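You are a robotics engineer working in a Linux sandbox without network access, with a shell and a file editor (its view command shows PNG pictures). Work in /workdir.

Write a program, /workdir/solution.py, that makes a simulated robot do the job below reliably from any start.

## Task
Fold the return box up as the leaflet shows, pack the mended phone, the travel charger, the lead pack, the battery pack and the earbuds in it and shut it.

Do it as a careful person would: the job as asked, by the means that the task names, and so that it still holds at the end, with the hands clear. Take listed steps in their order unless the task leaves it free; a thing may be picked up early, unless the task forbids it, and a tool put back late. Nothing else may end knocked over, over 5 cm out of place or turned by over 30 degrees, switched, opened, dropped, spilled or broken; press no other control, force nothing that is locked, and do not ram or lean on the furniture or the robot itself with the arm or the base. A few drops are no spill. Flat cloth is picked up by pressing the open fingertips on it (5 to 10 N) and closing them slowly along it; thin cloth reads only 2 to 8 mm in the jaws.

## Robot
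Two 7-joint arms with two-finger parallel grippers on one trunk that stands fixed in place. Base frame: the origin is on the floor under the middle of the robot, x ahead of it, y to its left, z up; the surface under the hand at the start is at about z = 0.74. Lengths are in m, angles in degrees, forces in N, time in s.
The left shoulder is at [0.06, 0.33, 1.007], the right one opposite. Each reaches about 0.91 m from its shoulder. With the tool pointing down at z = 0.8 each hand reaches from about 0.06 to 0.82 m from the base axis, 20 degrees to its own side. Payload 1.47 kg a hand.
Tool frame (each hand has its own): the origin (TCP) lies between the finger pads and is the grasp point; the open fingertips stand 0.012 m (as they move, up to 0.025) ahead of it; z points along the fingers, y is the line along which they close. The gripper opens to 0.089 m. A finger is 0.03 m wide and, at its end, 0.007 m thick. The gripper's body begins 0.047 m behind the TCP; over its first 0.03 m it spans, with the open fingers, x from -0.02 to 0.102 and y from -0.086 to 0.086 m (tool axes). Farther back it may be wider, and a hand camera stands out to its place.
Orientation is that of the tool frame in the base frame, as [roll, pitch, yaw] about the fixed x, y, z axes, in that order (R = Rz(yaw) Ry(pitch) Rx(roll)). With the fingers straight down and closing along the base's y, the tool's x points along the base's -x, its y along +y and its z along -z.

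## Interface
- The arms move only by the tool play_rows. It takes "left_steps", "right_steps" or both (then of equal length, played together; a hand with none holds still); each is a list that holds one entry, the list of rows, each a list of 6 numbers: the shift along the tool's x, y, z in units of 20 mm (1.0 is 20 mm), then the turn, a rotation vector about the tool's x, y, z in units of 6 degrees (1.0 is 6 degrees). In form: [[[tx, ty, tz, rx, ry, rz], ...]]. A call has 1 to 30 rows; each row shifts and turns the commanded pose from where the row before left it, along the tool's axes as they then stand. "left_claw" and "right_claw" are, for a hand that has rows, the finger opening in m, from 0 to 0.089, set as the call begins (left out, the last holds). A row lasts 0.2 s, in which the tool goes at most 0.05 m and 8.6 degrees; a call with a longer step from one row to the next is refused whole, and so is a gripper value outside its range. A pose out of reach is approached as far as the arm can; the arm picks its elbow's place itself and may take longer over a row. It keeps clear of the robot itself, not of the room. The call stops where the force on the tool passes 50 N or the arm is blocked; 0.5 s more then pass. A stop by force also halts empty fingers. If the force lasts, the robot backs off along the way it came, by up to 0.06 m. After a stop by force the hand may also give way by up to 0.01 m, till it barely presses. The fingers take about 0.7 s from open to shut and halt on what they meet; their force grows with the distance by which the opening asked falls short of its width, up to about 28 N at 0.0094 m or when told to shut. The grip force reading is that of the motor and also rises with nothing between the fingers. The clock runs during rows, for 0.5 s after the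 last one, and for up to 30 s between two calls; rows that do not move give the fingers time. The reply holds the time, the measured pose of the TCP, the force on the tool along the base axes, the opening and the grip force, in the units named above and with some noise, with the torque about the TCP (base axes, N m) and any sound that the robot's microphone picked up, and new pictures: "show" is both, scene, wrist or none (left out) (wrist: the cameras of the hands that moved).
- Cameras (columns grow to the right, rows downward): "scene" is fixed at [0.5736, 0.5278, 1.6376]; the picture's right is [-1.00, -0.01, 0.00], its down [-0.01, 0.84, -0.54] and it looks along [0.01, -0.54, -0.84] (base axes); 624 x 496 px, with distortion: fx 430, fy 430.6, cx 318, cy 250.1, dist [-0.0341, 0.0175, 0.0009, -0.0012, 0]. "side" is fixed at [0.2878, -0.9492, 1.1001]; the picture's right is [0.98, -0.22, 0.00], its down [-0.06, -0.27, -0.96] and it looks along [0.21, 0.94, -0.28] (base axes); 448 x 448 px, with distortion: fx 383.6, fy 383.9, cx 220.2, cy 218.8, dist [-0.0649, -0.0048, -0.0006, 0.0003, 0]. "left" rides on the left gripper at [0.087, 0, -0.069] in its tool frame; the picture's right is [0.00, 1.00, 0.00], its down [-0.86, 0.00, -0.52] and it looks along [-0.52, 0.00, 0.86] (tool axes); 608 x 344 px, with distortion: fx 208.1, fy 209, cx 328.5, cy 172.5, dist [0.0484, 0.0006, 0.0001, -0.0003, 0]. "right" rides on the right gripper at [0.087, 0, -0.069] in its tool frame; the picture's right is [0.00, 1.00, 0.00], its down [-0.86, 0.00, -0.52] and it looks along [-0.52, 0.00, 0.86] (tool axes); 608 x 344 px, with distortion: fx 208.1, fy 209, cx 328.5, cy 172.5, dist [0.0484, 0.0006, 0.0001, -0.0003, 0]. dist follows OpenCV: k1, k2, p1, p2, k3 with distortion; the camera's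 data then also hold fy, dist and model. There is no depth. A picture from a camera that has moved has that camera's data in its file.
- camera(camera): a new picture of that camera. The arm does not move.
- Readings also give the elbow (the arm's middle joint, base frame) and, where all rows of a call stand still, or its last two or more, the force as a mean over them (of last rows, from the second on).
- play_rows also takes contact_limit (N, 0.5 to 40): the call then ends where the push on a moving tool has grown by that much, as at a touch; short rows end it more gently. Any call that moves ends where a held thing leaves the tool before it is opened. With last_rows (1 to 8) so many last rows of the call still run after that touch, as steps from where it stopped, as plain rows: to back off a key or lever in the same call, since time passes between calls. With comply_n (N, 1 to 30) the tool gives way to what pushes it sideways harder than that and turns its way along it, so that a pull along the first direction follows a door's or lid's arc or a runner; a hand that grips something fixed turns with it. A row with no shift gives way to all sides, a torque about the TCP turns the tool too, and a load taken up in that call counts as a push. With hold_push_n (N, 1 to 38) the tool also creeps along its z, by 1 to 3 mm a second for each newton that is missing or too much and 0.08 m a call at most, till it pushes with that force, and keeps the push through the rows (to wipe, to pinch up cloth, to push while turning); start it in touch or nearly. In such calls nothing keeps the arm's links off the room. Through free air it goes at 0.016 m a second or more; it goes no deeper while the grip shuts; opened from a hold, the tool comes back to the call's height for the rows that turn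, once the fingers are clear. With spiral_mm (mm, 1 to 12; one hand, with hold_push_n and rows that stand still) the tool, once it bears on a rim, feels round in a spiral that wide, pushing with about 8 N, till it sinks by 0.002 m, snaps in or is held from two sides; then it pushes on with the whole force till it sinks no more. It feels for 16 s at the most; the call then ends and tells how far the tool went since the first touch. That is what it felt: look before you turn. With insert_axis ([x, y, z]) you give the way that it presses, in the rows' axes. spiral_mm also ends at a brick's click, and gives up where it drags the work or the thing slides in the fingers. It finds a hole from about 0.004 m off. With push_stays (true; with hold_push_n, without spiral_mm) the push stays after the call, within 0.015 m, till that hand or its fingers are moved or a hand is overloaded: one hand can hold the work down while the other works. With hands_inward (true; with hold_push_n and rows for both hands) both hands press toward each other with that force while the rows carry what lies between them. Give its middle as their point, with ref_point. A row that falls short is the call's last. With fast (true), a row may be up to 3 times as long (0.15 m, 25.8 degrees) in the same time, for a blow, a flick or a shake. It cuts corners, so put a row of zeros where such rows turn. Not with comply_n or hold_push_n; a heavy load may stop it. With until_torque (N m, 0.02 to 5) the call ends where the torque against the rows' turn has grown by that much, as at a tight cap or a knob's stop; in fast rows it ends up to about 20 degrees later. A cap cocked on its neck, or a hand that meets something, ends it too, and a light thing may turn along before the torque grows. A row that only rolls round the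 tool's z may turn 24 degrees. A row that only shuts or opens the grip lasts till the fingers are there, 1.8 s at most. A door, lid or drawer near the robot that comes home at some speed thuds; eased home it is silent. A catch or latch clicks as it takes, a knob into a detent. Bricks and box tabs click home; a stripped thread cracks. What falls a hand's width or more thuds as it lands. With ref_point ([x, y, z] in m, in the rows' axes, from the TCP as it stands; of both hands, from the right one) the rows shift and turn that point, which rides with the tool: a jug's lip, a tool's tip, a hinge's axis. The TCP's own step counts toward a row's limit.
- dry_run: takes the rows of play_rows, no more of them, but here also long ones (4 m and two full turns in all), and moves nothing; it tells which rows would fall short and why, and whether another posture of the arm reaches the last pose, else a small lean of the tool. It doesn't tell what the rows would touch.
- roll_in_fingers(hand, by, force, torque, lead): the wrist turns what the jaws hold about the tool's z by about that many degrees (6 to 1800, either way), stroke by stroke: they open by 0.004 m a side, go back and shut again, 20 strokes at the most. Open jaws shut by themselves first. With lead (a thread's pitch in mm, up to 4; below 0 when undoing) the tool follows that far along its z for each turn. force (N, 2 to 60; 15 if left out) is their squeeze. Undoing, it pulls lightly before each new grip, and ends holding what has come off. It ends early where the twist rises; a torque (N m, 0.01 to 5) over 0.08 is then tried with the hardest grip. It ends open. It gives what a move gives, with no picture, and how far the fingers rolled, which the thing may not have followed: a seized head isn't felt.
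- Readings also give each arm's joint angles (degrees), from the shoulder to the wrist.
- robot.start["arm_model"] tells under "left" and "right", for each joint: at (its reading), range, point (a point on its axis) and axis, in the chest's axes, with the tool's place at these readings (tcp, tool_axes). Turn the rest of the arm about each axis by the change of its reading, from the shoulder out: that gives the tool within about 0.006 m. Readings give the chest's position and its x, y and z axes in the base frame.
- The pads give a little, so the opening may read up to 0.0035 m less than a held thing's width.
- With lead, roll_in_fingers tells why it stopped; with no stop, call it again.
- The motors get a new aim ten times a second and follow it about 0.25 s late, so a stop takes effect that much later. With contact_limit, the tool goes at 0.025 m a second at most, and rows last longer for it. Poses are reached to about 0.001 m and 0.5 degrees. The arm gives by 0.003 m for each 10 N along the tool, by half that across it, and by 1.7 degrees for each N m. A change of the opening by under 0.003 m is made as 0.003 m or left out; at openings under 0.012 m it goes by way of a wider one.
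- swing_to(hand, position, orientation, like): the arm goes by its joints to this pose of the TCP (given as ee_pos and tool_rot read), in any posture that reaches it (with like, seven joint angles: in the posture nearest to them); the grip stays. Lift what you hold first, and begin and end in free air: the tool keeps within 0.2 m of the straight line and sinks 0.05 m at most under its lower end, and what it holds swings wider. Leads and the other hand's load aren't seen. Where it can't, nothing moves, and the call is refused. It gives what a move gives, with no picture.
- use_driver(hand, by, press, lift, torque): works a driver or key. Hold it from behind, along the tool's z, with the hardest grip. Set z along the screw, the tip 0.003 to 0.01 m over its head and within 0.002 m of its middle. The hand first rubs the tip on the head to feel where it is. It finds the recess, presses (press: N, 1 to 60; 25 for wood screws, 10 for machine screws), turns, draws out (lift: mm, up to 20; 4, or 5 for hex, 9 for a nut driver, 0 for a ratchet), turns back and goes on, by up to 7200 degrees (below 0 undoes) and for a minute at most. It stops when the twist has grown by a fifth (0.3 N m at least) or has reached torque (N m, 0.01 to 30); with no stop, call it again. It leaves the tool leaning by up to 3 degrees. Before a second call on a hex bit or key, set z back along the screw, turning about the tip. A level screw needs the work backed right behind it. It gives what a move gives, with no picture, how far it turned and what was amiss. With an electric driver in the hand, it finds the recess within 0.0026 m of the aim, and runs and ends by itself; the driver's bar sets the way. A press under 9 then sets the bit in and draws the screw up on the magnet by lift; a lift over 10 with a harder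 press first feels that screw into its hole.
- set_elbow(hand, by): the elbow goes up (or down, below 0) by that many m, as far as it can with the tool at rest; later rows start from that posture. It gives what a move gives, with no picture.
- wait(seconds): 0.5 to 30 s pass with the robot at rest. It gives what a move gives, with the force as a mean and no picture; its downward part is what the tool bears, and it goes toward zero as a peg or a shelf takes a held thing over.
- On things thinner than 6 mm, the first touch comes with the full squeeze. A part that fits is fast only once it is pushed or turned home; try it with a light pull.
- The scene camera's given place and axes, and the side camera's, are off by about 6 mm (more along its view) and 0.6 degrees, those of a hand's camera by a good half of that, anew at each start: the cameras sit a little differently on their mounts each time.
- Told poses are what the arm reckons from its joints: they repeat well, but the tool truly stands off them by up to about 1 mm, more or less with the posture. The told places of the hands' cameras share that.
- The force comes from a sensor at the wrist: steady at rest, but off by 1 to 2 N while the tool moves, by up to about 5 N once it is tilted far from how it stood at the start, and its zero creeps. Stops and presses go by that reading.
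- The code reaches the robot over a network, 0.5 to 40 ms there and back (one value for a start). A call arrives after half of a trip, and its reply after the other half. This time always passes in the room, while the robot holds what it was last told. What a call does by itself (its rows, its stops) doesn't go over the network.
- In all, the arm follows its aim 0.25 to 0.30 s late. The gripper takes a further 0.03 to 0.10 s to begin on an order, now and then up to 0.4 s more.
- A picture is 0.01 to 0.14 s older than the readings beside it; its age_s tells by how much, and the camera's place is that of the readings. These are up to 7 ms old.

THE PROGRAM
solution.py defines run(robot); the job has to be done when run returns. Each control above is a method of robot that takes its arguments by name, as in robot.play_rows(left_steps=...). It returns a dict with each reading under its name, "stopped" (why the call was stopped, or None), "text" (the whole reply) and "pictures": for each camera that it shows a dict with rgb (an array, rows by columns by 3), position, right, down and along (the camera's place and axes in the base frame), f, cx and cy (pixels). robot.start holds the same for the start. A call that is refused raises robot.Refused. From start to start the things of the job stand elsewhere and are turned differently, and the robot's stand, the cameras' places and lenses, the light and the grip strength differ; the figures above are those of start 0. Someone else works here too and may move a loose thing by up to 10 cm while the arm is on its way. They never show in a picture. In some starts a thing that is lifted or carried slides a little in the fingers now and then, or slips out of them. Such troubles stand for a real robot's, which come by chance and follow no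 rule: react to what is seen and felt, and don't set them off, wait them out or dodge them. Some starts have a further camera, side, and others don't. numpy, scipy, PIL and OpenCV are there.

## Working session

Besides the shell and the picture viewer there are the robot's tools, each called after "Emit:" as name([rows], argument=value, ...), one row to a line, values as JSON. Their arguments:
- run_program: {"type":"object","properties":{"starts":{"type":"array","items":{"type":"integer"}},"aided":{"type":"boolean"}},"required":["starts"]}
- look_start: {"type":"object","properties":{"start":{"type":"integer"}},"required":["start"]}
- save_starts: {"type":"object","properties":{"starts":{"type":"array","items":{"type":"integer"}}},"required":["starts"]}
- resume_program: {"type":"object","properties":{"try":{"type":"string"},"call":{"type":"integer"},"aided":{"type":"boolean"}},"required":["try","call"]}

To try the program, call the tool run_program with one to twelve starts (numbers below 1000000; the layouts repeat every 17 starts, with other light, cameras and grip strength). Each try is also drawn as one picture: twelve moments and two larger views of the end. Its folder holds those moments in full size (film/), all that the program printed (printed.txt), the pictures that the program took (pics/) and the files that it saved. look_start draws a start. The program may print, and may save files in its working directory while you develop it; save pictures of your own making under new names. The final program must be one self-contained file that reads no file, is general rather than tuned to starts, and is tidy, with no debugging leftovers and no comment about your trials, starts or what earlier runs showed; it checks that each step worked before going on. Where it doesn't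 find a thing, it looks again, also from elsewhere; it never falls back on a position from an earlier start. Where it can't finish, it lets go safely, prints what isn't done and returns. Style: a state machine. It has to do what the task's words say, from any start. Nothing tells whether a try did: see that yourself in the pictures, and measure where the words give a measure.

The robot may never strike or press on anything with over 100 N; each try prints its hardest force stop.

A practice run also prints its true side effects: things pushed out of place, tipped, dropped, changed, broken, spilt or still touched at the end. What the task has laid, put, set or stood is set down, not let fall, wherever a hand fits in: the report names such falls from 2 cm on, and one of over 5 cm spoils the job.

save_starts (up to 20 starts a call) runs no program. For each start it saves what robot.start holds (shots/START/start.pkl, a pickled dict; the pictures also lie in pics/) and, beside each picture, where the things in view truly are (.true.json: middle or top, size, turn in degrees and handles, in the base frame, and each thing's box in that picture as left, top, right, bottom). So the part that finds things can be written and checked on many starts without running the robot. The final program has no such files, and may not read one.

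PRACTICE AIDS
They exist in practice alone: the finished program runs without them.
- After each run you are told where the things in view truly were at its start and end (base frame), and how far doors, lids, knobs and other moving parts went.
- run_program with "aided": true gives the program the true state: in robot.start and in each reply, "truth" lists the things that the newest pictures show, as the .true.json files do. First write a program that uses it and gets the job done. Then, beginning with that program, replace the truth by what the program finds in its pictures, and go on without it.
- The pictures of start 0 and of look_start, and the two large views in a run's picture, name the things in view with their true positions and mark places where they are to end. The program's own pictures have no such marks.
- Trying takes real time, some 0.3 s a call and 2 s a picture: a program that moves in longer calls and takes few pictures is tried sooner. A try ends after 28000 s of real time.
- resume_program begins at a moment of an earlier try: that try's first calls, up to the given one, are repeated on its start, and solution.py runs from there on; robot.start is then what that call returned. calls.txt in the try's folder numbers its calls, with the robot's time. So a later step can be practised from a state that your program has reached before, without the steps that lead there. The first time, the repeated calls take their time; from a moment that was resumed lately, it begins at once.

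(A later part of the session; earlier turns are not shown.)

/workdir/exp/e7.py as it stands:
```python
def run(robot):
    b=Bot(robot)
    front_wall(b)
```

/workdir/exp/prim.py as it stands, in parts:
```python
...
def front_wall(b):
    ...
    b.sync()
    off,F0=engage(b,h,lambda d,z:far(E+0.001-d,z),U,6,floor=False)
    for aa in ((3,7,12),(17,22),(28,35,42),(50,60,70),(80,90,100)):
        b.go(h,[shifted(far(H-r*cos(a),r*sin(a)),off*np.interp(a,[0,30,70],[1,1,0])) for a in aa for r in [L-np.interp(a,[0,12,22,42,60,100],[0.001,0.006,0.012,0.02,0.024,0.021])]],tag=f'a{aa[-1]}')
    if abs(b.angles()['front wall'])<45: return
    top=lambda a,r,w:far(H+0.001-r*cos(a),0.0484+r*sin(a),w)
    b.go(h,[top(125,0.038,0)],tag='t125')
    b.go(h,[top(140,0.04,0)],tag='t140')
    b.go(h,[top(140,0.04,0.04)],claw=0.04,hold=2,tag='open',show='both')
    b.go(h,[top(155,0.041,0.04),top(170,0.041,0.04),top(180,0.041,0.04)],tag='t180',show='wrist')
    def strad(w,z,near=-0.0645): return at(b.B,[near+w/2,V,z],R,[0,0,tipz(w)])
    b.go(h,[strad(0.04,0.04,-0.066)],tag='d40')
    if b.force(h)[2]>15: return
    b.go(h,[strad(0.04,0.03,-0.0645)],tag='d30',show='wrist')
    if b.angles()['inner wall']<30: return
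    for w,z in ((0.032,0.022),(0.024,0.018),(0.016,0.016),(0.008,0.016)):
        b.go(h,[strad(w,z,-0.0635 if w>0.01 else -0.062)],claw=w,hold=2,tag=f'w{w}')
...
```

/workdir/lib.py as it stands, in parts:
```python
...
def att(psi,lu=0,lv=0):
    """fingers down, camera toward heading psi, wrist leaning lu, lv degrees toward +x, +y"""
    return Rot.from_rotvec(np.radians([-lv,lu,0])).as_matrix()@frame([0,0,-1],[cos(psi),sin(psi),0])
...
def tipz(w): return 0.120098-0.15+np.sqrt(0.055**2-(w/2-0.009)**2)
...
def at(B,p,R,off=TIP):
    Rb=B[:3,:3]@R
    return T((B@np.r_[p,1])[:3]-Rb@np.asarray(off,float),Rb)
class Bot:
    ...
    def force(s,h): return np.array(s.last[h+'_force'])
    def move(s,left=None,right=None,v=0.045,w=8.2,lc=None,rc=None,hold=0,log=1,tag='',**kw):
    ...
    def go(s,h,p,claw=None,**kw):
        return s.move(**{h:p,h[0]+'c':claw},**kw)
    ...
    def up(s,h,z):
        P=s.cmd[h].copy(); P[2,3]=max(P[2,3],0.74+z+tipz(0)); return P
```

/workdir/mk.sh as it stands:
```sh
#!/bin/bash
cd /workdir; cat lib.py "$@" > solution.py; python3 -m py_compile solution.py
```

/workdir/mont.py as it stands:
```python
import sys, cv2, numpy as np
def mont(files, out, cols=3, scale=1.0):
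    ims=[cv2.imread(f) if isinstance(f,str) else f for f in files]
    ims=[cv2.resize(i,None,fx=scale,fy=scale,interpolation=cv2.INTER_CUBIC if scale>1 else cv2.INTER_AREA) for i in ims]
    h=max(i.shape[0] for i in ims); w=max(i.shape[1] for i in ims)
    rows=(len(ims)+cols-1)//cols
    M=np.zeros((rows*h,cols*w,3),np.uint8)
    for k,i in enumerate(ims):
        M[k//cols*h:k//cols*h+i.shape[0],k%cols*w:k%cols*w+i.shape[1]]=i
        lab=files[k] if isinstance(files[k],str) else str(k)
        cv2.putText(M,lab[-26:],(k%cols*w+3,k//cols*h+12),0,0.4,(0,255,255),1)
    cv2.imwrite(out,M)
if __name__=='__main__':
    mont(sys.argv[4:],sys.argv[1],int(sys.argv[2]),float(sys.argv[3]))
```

```bash
cd /workdir; ls runs/019_start11/pics runs/019_start11/film; python3 mont.py v/a.png 2 1.25 $(ls runs/019_start11/pics/*left.png | tail -3) $(ls runs/019_start11/pics/*right.png | tail -1)
```

```text
runs/019_start11/film:
00_0s.png
01_12s.png
02_27s.png
03_37s.png
04_48s.png
05_62s.png
06_74s.png
07_91s.png
08_101s.png
09_108s.png
10_121s.png
11_131s.png

runs/019_start11/pics:
000_left.json
000_left.png
000_right.json
000_right.png
000_scene.json
000_scene.png
000_side.json
000_side.png
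053_scene.json
053_scene.png
076_left.json
076_left.png
076_scene.json
076_scene.png
077_left.json
077_left.png
079_left.json
079_left.png
```

View /workdir/v/a.png

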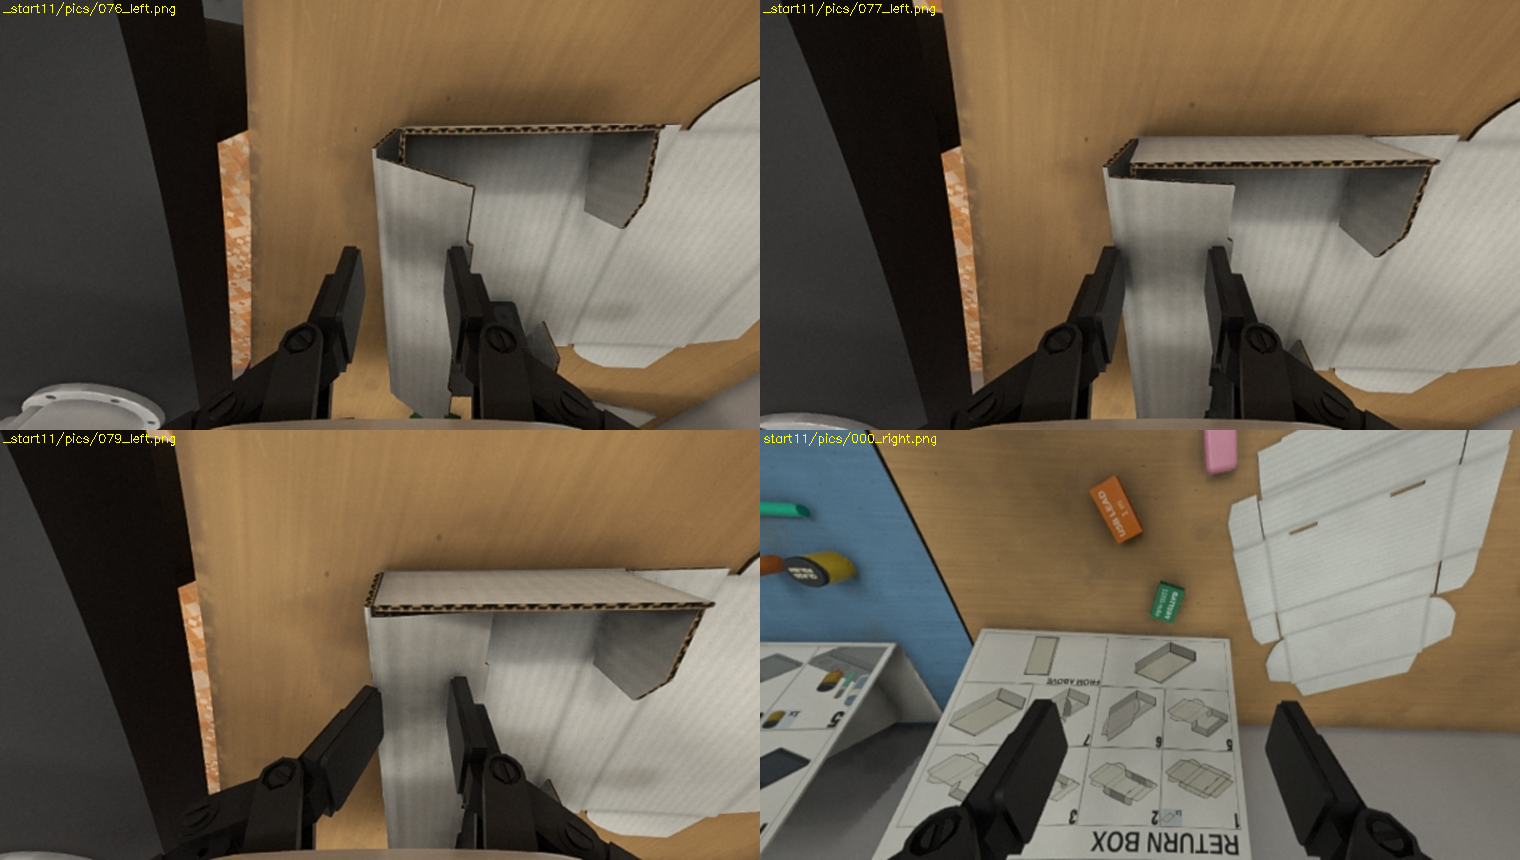

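```bash
cd /workdir; grep -n camera runs/019_start11/calls.txt; python3 - <<'E'
s=open('exp/prim.py').read()
i=s.index("    b.go(h,[top(140,0.04,0.04)],claw")
s=s[:i]+'''    W=0.058
    b.go(h,[top(140,0.04,W)],claw=W,hold=2,tag='open')
    b.go(h,[top(155,0.041,W),top(170,0.041,W),top(180,0.042,W)],tag='t180',show='wrist')
    def strad(near,far,z): w=far-near; return at(b.B,[near+w/2,V,z],R,[0,0,tipz(w)])
    for near,far,z in ((-0.083,-0.025,0.040),(-0.074,-0.026,0.036),(-0.066,-0.026,0.032),(-0.064,-0.028,0.025),(-0.0635,-0.034,0.019),(-0.063,-0.041,0.016),(-0.063,-0.048,0.015),(-0.0625,-0.054,0.015)):
        b.go(h,[strad(near,far,z)],claw=far-near,hold=2,tag=f'{near} {far}',show='wrist' if z==0.025 else None)
        if b.force(h)[2]>25: return
    b.go(h,b.cmd[h],claw=0.0,hold=3,tag='squeeze',show='wrist')
    b.go(h,b.cmd[h],claw=0.025,hold=3,tag='free')
    b.move(left=b.up('left',0.1),right=b.up('right',0.1),show='both',tag='done')
'''
open('exp/prim.py','w').write(s)
E
./mk.sh exp/prim.py exp/e7.py
```

```text
39:39 100.5 s camera
```

Emit:
resume_program(try="019_start11", call=39, aided=true)

```text
start 11: the program ran to its end; ended at 145 s after 33 calls; force stops 0; side effects: px box front is still touched; px box inner is still touched; picture: runs/020_start11/film.png
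truly, at the start (base frame, m): return box middle [0.382, 0.005, 0.741], turned -69.0 degrees; mended phone middle [0.39, 0.286, 0.748], turned 107.0 degrees; return box inside top [0.383, 0.006, 0.743], turned -69.0 degrees; travel charger middle [0.274, 0.201, 0.751], turned -164.0 degrees; lead pack middle [0.33, -0.325, 0.75], turned -154.0 degrees; battery pack middle [0.458, -0.26, 0.748], turned -18.0 degrees; earbuds middle [0.264, -0.198, 0.751], turned 10.0 degrees; return box left side middle [0.334, 0.132, 0.741], turned to 0.0 degrees (shut 90.0, open 0.0); return box left back ear middle [0.414, 0.162, 0.741], turned to 0.0 degrees (shut 90.0, open 0.0); return box right front ear middle [0.347, -0.152, 0.741], turned to -0.0 degrees (shut 90.0, open 0.0); return box leaflet middle [0.615, -0.365, 0.873], turned -92.0 degrees; return box back wall middle [0.461, 0.035, 0.741], turned to -0.0 degrees (shut 90.0, open 0.0); return box right side middle [0.429, -0.121, 0.741], turned to 0.0 degrees (shut 90.0, open 0.0); return box left front ear middle [0.252, 0.101, 0.741], turned to -0.0 degrees (shut 90.0, open 0.0); return box front wall middle [0.302, -0.024, 0.741], turned to -0.0 degrees (shut 90.0, open 0.0); return box left lid wing middle [0.495, 0.181, 0.741], turned to 0.0 degrees (shut 90.0, open 0.0)
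truly, at the end (base frame, m): return box middle [0.385, 0.004, 0.795], turned -73.0 degrees; mended phone middle [0.39, 0.286, 0.748], turned 107.0 degrees; return box inside top [0.387, 0.004, 0.797], turned -73.0 degrees; travel charger middle [0.274, 0.201, 0.751], turned -164.0 degrees; lead pack middle [0.33, -0.325, 0.75], turned -154.0 degrees; battery pack middle [0.458, -0.26, 0.748], turned -18.0 degrees; earbuds middle [0.264, -0.198, 0.751], turned 10.0 degrees; return box left front ear middle [0.312, 0.064, 0.838], turned to 89.4 degrees (shut 90.0, open 0.0); return box wall top middle [0.339, -0.015, 0.855], turned to 85.3 degrees (shut 90.0, open 0.0); return box right back ear middle [0.473, -0.059, 0.797], turned to 80.2 degrees (shut 90.0, open 0.0); return box right side middle [0.423, -0.103, 0.809], turned to 90.2 degrees (shut 90.0, open 0.0); return box inner wall middle [0.354, -0.009, 0.835], turned to 52.3 degrees (shut 90.0, open 0.0); return box front wall middle [0.332, -0.015, 0.832], turned to 86.7 degrees (shut 90.0, open 0.0); return box left side middle [0.358, 0.11, 0.827], turned to 90.2 degrees (shut 90.0, open 0.0); return box right front ear middle [0.36, -0.092, 0.824], turned to 89.4 degrees (shut 90.0, open 0.0); return box back wall middle [0.464, 0.03, 0.778], turned to 2.1 degrees (shut 90.0, open 0.0)
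truly, parts that move: return box left side turns from 90 (shut) to 0 (open) degrees: 0 at the start, 0 to 157.8 on the way, 90.2 at the end; return box left back ear turns from 90 (shut) to 0 (open) degrees: 0 at the start, -69.1 to 144.3 on the way, 82.8 at the end; return box right front ear turns from 90 (shut) to 0 (open) degrees: -0 at the start, -69.1 to 134.8 on the way, 89.4 at the end; return box back wall turns from 90 (shut) to 0 (open) degrees: -0 at the start, -0 to 2.1 on the way, 2.1 at the end; return box right side turns from 90 (shut) to 0 (open) degrees: 0 at the start, 0 to 157.9 on the way, 90.2 at the end; return box left front ear turns from 90 (shut) to 0 (open) degrees: -0 at the start, -69.1 to 127.7 on the way, 89.4 at the end; return box front wall turns from 90 (shut) to 0 (open) degrees: -0 at the start, -0 to 88.7 on the way, 86.7 at the end; return box left lid wing turns from 90 (shut) to 0 (open) degrees: 0 at the start, 0 to 0 on the way, 0 at the end
```

```bash
cd /workdir; for d in $(ls -d runs/* | tail -1); do tail -n 19 $d/log.txt; done
```

```text
#15 123s a22 L(-154,65,35.1) F(-11,3,4) | LBE83 RBE80 LFE73 RS86 FW4 IW15 RFE77 WT24 box(1,-0,0,t0)
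#16 124s a42 L(-129,64,55.0) F(-4,1,1) | LBE83 RBE80 LFE73 RS86 FW8 IW14 RFE77 WT52 box(1,-0,0,t0)
#17 125s a70 L(-96,64,71.4) F(-3,2,0) | LS84 RBE80 LFE74 RS86 FW29 IW13 RFE77 WT64 box(1,-0,0,t0)
#18 126s a100 L(-55,63,78.1) F(-2,0,1) | LS79 RBE80 LFE82 RS81 FW61 IW10 RFE83 WT65 box(1,-0,0,t0)
#19 127s t125 L(-46,63,79.0) F(-2,1,1) | LS79 RBE80 LFE84 RS81 FW70 IW9 RFE85 WT61 box(1,-0,0,t0)
#20 128s t140 L(-37,63,74.3) F(-1,1,2) | LS79 RBE80 LFE86 RS81 FW75 IW9 RFE86 WT64 box(1,-0,0,t0)
#21 129s open L(-66,63,74.2) F(-1,-0,2) w58.0 | LS79 RBE80 LFE86 RS81 FW75 IW9 RFE86 WT64 box(1,-0,0,t0)
#22 130s t180 L(-54,62,50.0) F(-0,-0,3) w58.3 | LS88 RBE80 LFE88 RS88 FW77 IW12 RFE88 WT90 box(1,-0,0,t0)
#23 131s -0.083 -0.025 L(-50,62,43.8) F(4,3,8) w59.5 | LS90 RBE80 LFE89 RS90 FW77 IW14 RFE89 WT93 box(1,-0,0,t0)
#24 132s -0.074 -0.026 L(-47,62,42.0) F(1,4,12) w50.5 | LS90 RBE80 LFE89 RS90 FW78 IW24 RFE89 WT87 box(1,-0,0,t0)
#25 134s -0.066 -0.026 L(-45,62,33.5) F(0,-0,3) w40.0 stopped in row 3 (left hand): the held thing left the tool; the commanded pose is now the measured one | LS90 RBE80 LFE89 RS90 FW86 IW31 RFE89 WT90 box(1,-0,0,t0)
#26 135s -0.064 -0.028 L(-45,62,26.3) F(1,-0,4) w36.3 | LS90 RBE80 LFE90 RS90 FW88 IW33 RFE90 WT97 box(1,-0,0,t0)
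#27 137s -0.0635 -0.034 L(-47,62,21.6) F(0,0,7) w30.4 | LS90 RBE80 LFE90 RS90 FW88 IW44 RFE90 WT98 box(1,-0,0,t0)
#28 138s -0.063 -0.041 L(-51,62,18.2) F(2,0,6) w23.6 | LS90 RBE80 LFE90 RS90 FW89 IW57 RFE90 WT98 box(1,-0,0,t0)
#29 139s -0.063 -0.048 L(-52,62,17.1) F(5,0,6) w21.1 | LS90 RBE80 LFE90 RS90 FW89 IW62 RFE90 WT97 box(1,-0,0,t0)
#30 140s -0.0625 -0.054 L(-53,62,17.3) F(8,1,6) w20.8 | LS90 RBE80 LFE90 RS90 FW89 IW65 RFE90 WT95 box(0,0,0,t0)
#31 141s squeeze L(-53,62,17.3) F(8,1,6) w20.8 | LS90 RBE80 LFE90 RS90 FW89 IW66 RFE90 WT94 box(0,0,0,t0)
#32 143s free L(-52,61,18.6) F(3,-1,1) w25.7 | LS90 RBE80 LFE90 RS90 FW88 IW59 RFE90 WT93 box(0,0,0,t0)
#33 145s done L(-59,62,98.5) F(0,0,-1) w26.7 R(14,-51,82.2) F(-0,-0,-0) | LS90 RBE80 BW2 LFE89 RS90 FW87 IW52 RFE89 WT85 box(-15,2,0,t14)
```

```bash
cd /workdir; sed -n '1,2p;38,41p;64,80p' runs/020_start11/calls.txt; cat > exp/e10.py <<'E'
def run(robot):
    b=Bot(robot); h='left'; V=0.0625; R=att(90,0,0)
    def strad(near,far,z): w=far-near; return at(b.B,[near+w/2,V,z],R,[0,0,tipz(w)])
    for near,far,z in ((-0.0635,-0.034,0.019),(-0.0635,-0.040,0.020),(-0.0635,-0.045,0.022),(-0.063,-0.050,0.024),(-0.0625,-0.054,0.025)):
        b.go(h,[strad(near,far,z)],claw=far-near,hold=2,tag=f'{near} {far}')
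        if b.force(h)[2]>25: return
    b.go(h,b.cmd[h],claw=0.0,hold=3,tag='squeeze',show='wrist')
    b.go(h,strad(-0.0625,-0.054,0.019),hold=2,tag='down')
    b.go(h,b.cmd[h],claw=0.03,hold=3,tag='free')
    b.go(h,b.cmd[h],claw=0.06,hold=3,tag='free')
    b.move(left=b.up('left',0.1),right=b.up('right',0.1),show='both',tag='done')
E
./mk.sh exp/prim.py exp/e10.py
```

```text
1 6.2 s play_rows
2 8.3 s play_rows
38 100.5 s play_rows
39 100.5 s camera
40 105.7 s play_rows
41 107.9 s play_rows
64 134.3 s play_rows
65 135.4 s play_rows
66 136.6 s play_rows
67 137.7 s play_rows
68 138.8 s play_rows
69 140.0 s play_rows
70 141.3 s play_rows
71 143.3 s play_rows
72 144.6 s play_rows
```

Emit:
resume_program(try="020_start11", call=65, aided=true)

```text
start 11: the program ran to its end; ended at 149 s after 10 calls; force stops 0; side effects: none; picture: runs/021_start11/film.png
truly, at the start (base frame, m): return box middle [0.382, 0.005, 0.741], turned -69.0 degrees; mended phone middle [0.39, 0.286, 0.748], turned 107.0 degrees; return box inside top [0.383, 0.006, 0.743], turned -69.0 degrees; travel charger middle [0.274, 0.201, 0.751], turned -164.0 degrees; lead pack middle [0.33, -0.325, 0.75], turned -154.0 degrees; battery pack middle [0.458, -0.26, 0.748], turned -18.0 degrees; earbuds middle [0.264, -0.198, 0.751], turned 10.0 degrees; return box left side middle [0.334, 0.132, 0.741], turned to 0.0 degrees (shut 90.0, open 0.0); return box left back ear middle [0.414, 0.162, 0.741], turned to 0.0 degrees (shut 90.0, open 0.0); return box right front ear middle [0.347, -0.152, 0.741], turned to -0.0 degrees (shut 90.0, open 0.0); return box leaflet middle [0.615, -0.365, 0.873], turned -92.0 degrees; return box back wall middle [0.461, 0.035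, 0.741], turned to -0.0 degrees (shut 90.0, open 0.0); return box right side middle [0.429, -0.121, 0.741], turned to 0.0 degrees (shut 90.0, open 0.0); return box left front ear middle [0.252, 0.101, 0.741], turned to -0.0 degrees (shut 90.0, open 0.0); return box front wall middle [0.302, -0.024, 0.741], turned to -0.0 degrees (shut 90.0, open 0.0); return box left lid wing middle [0.495, 0.181, 0.741], turned to 0.0 degrees (shut 90.0, open 0.0)
truly, at the end (base frame, m): return box middle [0.395, 0.005, 0.741], turned -73.0 degrees; mended phone middle [0.39, 0.286, 0.748], turned 107.0 degrees; return box inside top [0.397, 0.005, 0.743], turned -73.0 degrees; travel charger middle [0.274, 0.201, 0.751], turned -164.0 degrees; lead pack middle [0.33, -0.325, 0.75], turned -154.0 degrees; battery pack middle [0.458, -0.26, 0.748], turned -18.0 degrees; earbuds middle [0.264, -0.198, 0.751], turned 10.0 degrees; return box inner wall middle [0.328, -0.016, 0.797], turned to 39.6 degrees (shut 90.0, open 0.0); return box right back ear middle [0.48, -0.058, 0.765], turned to 80.4 degrees (shut 90.0, open 0.0); return box left front ear middle [0.314, 0.066, 0.765], turned to 87.3 degrees (shut 90.0, open 0.0); return box right side middle [0.428, -0.102, 0.765], turned to 90.1 degrees (shut 90.0, open 0.0); return box wall top middle [0.309, -0.022, 0.781], turned to 55.8 degrees (shut 90.0, open 0.0); return box right front ear middle [0.362, -0.091, 0.765], turned to 87.4 degrees (shut 90.0, open 0.0); return box left side middle [0.362, 0.111, 0.765], turned to 90.0 degrees (shut 90.0, open 0.0); return box front wall middle [0.322, -0.018, 0.76], turned to 50.7 degrees (shut 90.0, open 0.0); return box back wall middle [0.477, 0.03, 0.742], turned to 0.0 degrees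 (shut 90.0, open 0.0)
truly, parts that move: return box left side turns from 90 (shut) to 0 (open) degrees: 0 at the start, 0 to 90.2 on the way, 90 at the end; return box left back ear turns from 90 (shut) to 0 (open) degrees: 0 at the start, 0 to 82.8 on the way, 82.8 at the end; return box right front ear turns from 90 (shut) to 0 (open) degrees: -0 at the start, -0 to 89.5 on the way, 87.4 at the end; return box back wall turns from 90 (shut) to 0 (open) degrees: -0 at the start, -0 to 0.3 on the way, 0 at the end; return box right side turns from 90 (shut) to 0 (open) degrees: 0 at the start, 0 to 90.3 on the way, 90.1 at the end; return box left front ear turns from 90 (shut) to 0 (open) degrees: -0 at the start, -0 to 89.5 on the way, 87.3 at the end; return box front wall turns from 90 (shut) to 0 (open) degrees: -0 at the start, -0 to 88.7 on the way, 50.7 at the end; return box left lid wing turns from 90 (shut) to 0 (open) degrees: 0 at the start, 0 to 0 on the way, 0 at the end
```

```bash
cd /workdir; for d in $(ls -d runs/* | tail -1); do tail -n 19 $d/log.txt; done
```

```text
#1 137s -0.0635 -0.034 L(-49,62,19.4) F(0,0,6) w30.4 | LFE90 RBE80 RS90 WT98 IW46 FW88 LS90 RFE90 box(0,0,0,t0)
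#2 138s -0.0635 -0.04 L(-51,62,18.4) F(3,-2,1) w25.7 | LFE90 RBE80 RS90 WT98 IW54 FW88 LS90 RFE90 box(0,0,0,t0)
#3 139s -0.0635 -0.045 L(-53,62,18.6) F(4,-4,-3) w20.8 | LFE90 RBE80 RS90 WT97 IW61 FW89 LS90 RFE90 box(0,0,0,t0)
#4 140s -0.063 -0.05 L(-55,62,18.8) F(6,-5,-9) w20.5 | LFE90 RBE80 RS90 WT96 IW63 FW89 LS90 RFE90 box(-2,1,0,t0)
#5 141s -0.0625 -0.054 L(-57,63,19.2) F(5,-6,-9) w19.5 | LFE90 RBE80 RS90 WT92 IW69 FW89 LS90 RFE90 box(-3,1,0,t0)
#6 142s squeeze L(-58,63,19.2) F(4,-5,-9) w19.2 | LFE90 RBE80 RS90 WT90 IW72 FW89 LS90 RFE90 box(-3,2,0,t0)
#7 144s down L(-58,63,19.1) F(3,3,6) w18.9 | LFE90 RBE80 RS90 WT90 IW72 FW89 LS90 RFE90 box(-3,2,0,t0)
#8 146s free L(-57,63,20.9) F(3,-0,2) w30.7 | LFE90 RBE80 RS90 WT87 IW63 FW88 LS90 RFE90 box(-4,2,0,t0)
#9 148s free L(-58,63,24.2) F(0,0,1) w60.1 | LFE89 RBE80 RS90 WT79 IW53 FW85 LS90 RFE89 box(-4,2,0,t0)
#10 149s done L(-59,62,101.2) F(0,-0,0) w60.1 R(14,-50,83.2) F(-0,-0,0) | LFE87 RBE80 RS90 WT56 IW40 FW51 LS90 RFE87 box(-6,1,0,t0)
```

```bash
cd /workdir; python3 - <<'E'
s=open('exp/e10.py').read()
s=s.replace("((-0.0635,-0.034,0.019),(-0.0635,-0.040,0.020),(-0.0635,-0.045,0.022),(-0.063,-0.050,0.024),(-0.0625,-0.054,0.025))","((-0.065,-0.028,0.014),(-0.065,-0.028,0.006),(-0.066,-0.035,0.006),(-0.066,-0.042,0.006),(-0.065,-0.049,0.006),(-0.0635,-0.054,0.006))")
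s=s.replace("strad(-0.0625,-0.054,0.019)","strad(-0.0645,-0.056,0.006)")
open('exp/e10.py','w').write(s)
E
./mk.sh exp/prim.py exp/e10.py
```

```text
(no output)
```

Emit:
resume_program(try="020_start11", call=65, aided=true)

```text
start 11: the program ran to its end; ended at 150 s after 11 calls; force stops 0; side effects: none; picture: runs/022_start11/film.png
truly, at the start (base frame, m): return box middle [0.382, 0.005, 0.741], turned -69.0 degrees; mended phone middle [0.39, 0.286, 0.748], turned 107.0 degrees; return box inside top [0.383, 0.006, 0.743], turned -69.0 degrees; travel charger middle [0.274, 0.201, 0.751], turned -164.0 degrees; lead pack middle [0.33, -0.325, 0.75], turned -154.0 degrees; battery pack middle [0.458, -0.26, 0.748], turned -18.0 degrees; earbuds middle [0.264, -0.198, 0.751], turned 10.0 degrees; return box left side middle [0.334, 0.132, 0.741], turned to 0.0 degrees (shut 90.0, open 0.0); return box left back ear middle [0.414, 0.162, 0.741], turned to 0.0 degrees (shut 90.0, open 0.0); return box right front ear middle [0.347, -0.152, 0.741], turned to -0.0 degrees (shut 90.0, open 0.0); return box leaflet middle [0.615, -0.365, 0.873], turned -92.0 degrees; return box back wall middle [0.461, 0.035, 0.741], turned to -0.0 degrees (shut 90.0, open 0.0); return box right side middle [0.429, -0.121, 0.741], turned to 0.0 degrees (shut 90.0, open 0.0); return box left front ear middle [0.252, 0.101, 0.741], turned to -0.0 degrees (shut 90.0, open 0.0); return box front wall middle [0.302, -0.024, 0.741], turned to -0.0 degrees (shut 90.0, open 0.0); return box left lid wing middle [0.495, 0.181, 0.741], turned to 0.0 degrees (shut 90.0, open 0.0)
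truly, at the end (base frame, m): return box middle [0.396, 0.004, 0.742], turned -73.0 degrees; mended phone middle [0.39, 0.286, 0.748], turned 107.0 degrees; return box inside top [0.397, 0.004, 0.743], turned -73.0 degrees; travel charger middle [0.274, 0.201, 0.751], turned -164.0 degrees; lead pack middle [0.33, -0.325, 0.75], turned -154.0 degrees; battery pack middle [0.458, -0.26, 0.748], turned -18.0 degrees; earbuds middle [0.264, -0.198, 0.751], turned 10.0 degrees; return box wall top middle [0.34, -0.013, 0.789], turned to 79.2 degrees (shut 90.0, open 0.0); return box right back ear middle [0.481, -0.059, 0.765], turned to 80.4 degrees (shut 90.0, open 0.0); return box right side middle [0.429, -0.103, 0.765], turned to 90.3 degrees (shut 90.0, open 0.0); return box inner wall middle [0.344, -0.012, 0.767], turned to 99.8 degrees (shut 90.0, open 0.0); return box right front ear middle [0.364, -0.092, 0.765], turned to 89.6 degrees (shut 90.0, open 0.0); return box front wall middle [0.337, -0.014, 0.765], turned to 89.5 degrees (shut 90.0, open 0.0); return box left side middle [0.363, 0.11, 0.765], turned to 90.2 degrees (shut 90.0, open 0.0); return box back wall middle [0.477, 0.029, 0.742], turned to 0.1 degrees (shut 90.0, open 0.0); return box left back ear middle [0.43, 0.103, 0.765], turned to 82.7 degrees (shut 90.0, open 0.0)
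truly, parts that move: return box left side turns from 90 (shut) to 0 (open) degrees: 0 at the start, 0 to 90.2 on the way, 90.2 at the end; return box left back ear turns from 90 (shut) to 0 (open) degrees: 0 at the start, 0 to 82.8 on the way, 82.7 at the end; return box right front ear turns from 90 (shut) to 0 (open) degrees: -0 at the start, -0 to 89.6 on the way, 89.6 at the end; return box back wall turns from 90 (shut) to 0 (open) degrees: -0 at the start, -0 to 0.2 on the way, 0.1 at the end; return box right side turns from 90 (shut) to 0 (open) degrees: 0 at the start, 0 to 90.3 on the way, 90.3 at the end; return box left front ear turns from 90 (shut) to 0 (open) degrees: -0 at the start, -0 to 89.6 on the way, 89.6 at the end; return box front wall turns from 90 (shut) to 0 (open) degrees: -0 at the start, -0 to 89.9 on the way, 89.5 at the end; return box left lid wing turns from 90 (shut) to 0 (open) degrees: 0 at the start, 0 to 0 on the way, 0 at the end
```

```bash
cd /workdir; for d in $(ls -d runs/* | tail -1); do tail -n 19 $d/log.txt; done
```

```text
#1 137s -0.065 -0.028 L(-46,62,14.7) F(2,-1,4) w36.3 | LFE90 RBE80 RS90 WT98 IW44 FW88 LS90 LBE83 box(0,0,0,t0)
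#2 138s -0.065 -0.028 L(-46,62,6.4) F(2,0,6) w36.9 | LFE90 RBE80 RS90 WT98 IW55 FW89 LS90 LBE83 box(0,0,0,t0)
#3 139s -0.066 -0.035 L(-50,62,6.6) F(1,0,6) w31.3 | LFE90 RBE80 RS90 WT98 IW58 FW89 LS90 LBE83 box(0,0,0,t0)
#4 140s -0.066 -0.042 L(-51,62,5.9) F(7,0,4) w26.0 | LFE90 RBE80 RS90 WT97 IW61 FW89 LS90 LBE83 box(0,0,0,t0)
#5 141s -0.065 -0.049 L(-54,62,6.1) F(7,-2,1) w22.3 | LFE90 RBE80 RS90 WT87 IW76 FW89 LS90 LBE83 box(-1,0,0,t0)
#6 142s -0.0635 -0.054 L(-56,62,6.4) F(6,-0,4) w17.7 | LFE90 RBE80 RS90 WT77 IW92 FW89 LS90 LBE83 box(-1,0,0,t0)
#7 144s squeeze L(-56,62,6.4) F(5,-0,4) w17.0 | LFE90 RBE80 RS90 WT76 IW94 FW89 LS90 LBE83 box(-1,0,0,t0)
#8 145s down L(-60,62,6.4) F(2,-0,4) w9.3 | LFE90 RBE80 RS90 WT72 IW109 FW90 LS90 LBE83 box(-2,1,0,t0)
#9 147s free L(-61,62,6.8) F(0,0,-0) w30.4 | LFE90 RBE80 RS90 WT78 IW100 FW90 LS90 LBE83 box(-2,1,0,t0)
#10 149s free L(-60,62,10.8) F(0,0,-0) w60.5 | LFE90 RBE80 RS90 WT79 IW100 FW90 LS90 LBE83 box(-2,1,0,t0)
#11 150s done L(-61,63,101.3) F(0,0,-0) w60.5 R(13,-50,82.7) F(-0,-1,0) | RBE80 RS90 WT79 IW100 FW90 LS90 LBE83 RFE90 box(-5,-0,0,t0)
```

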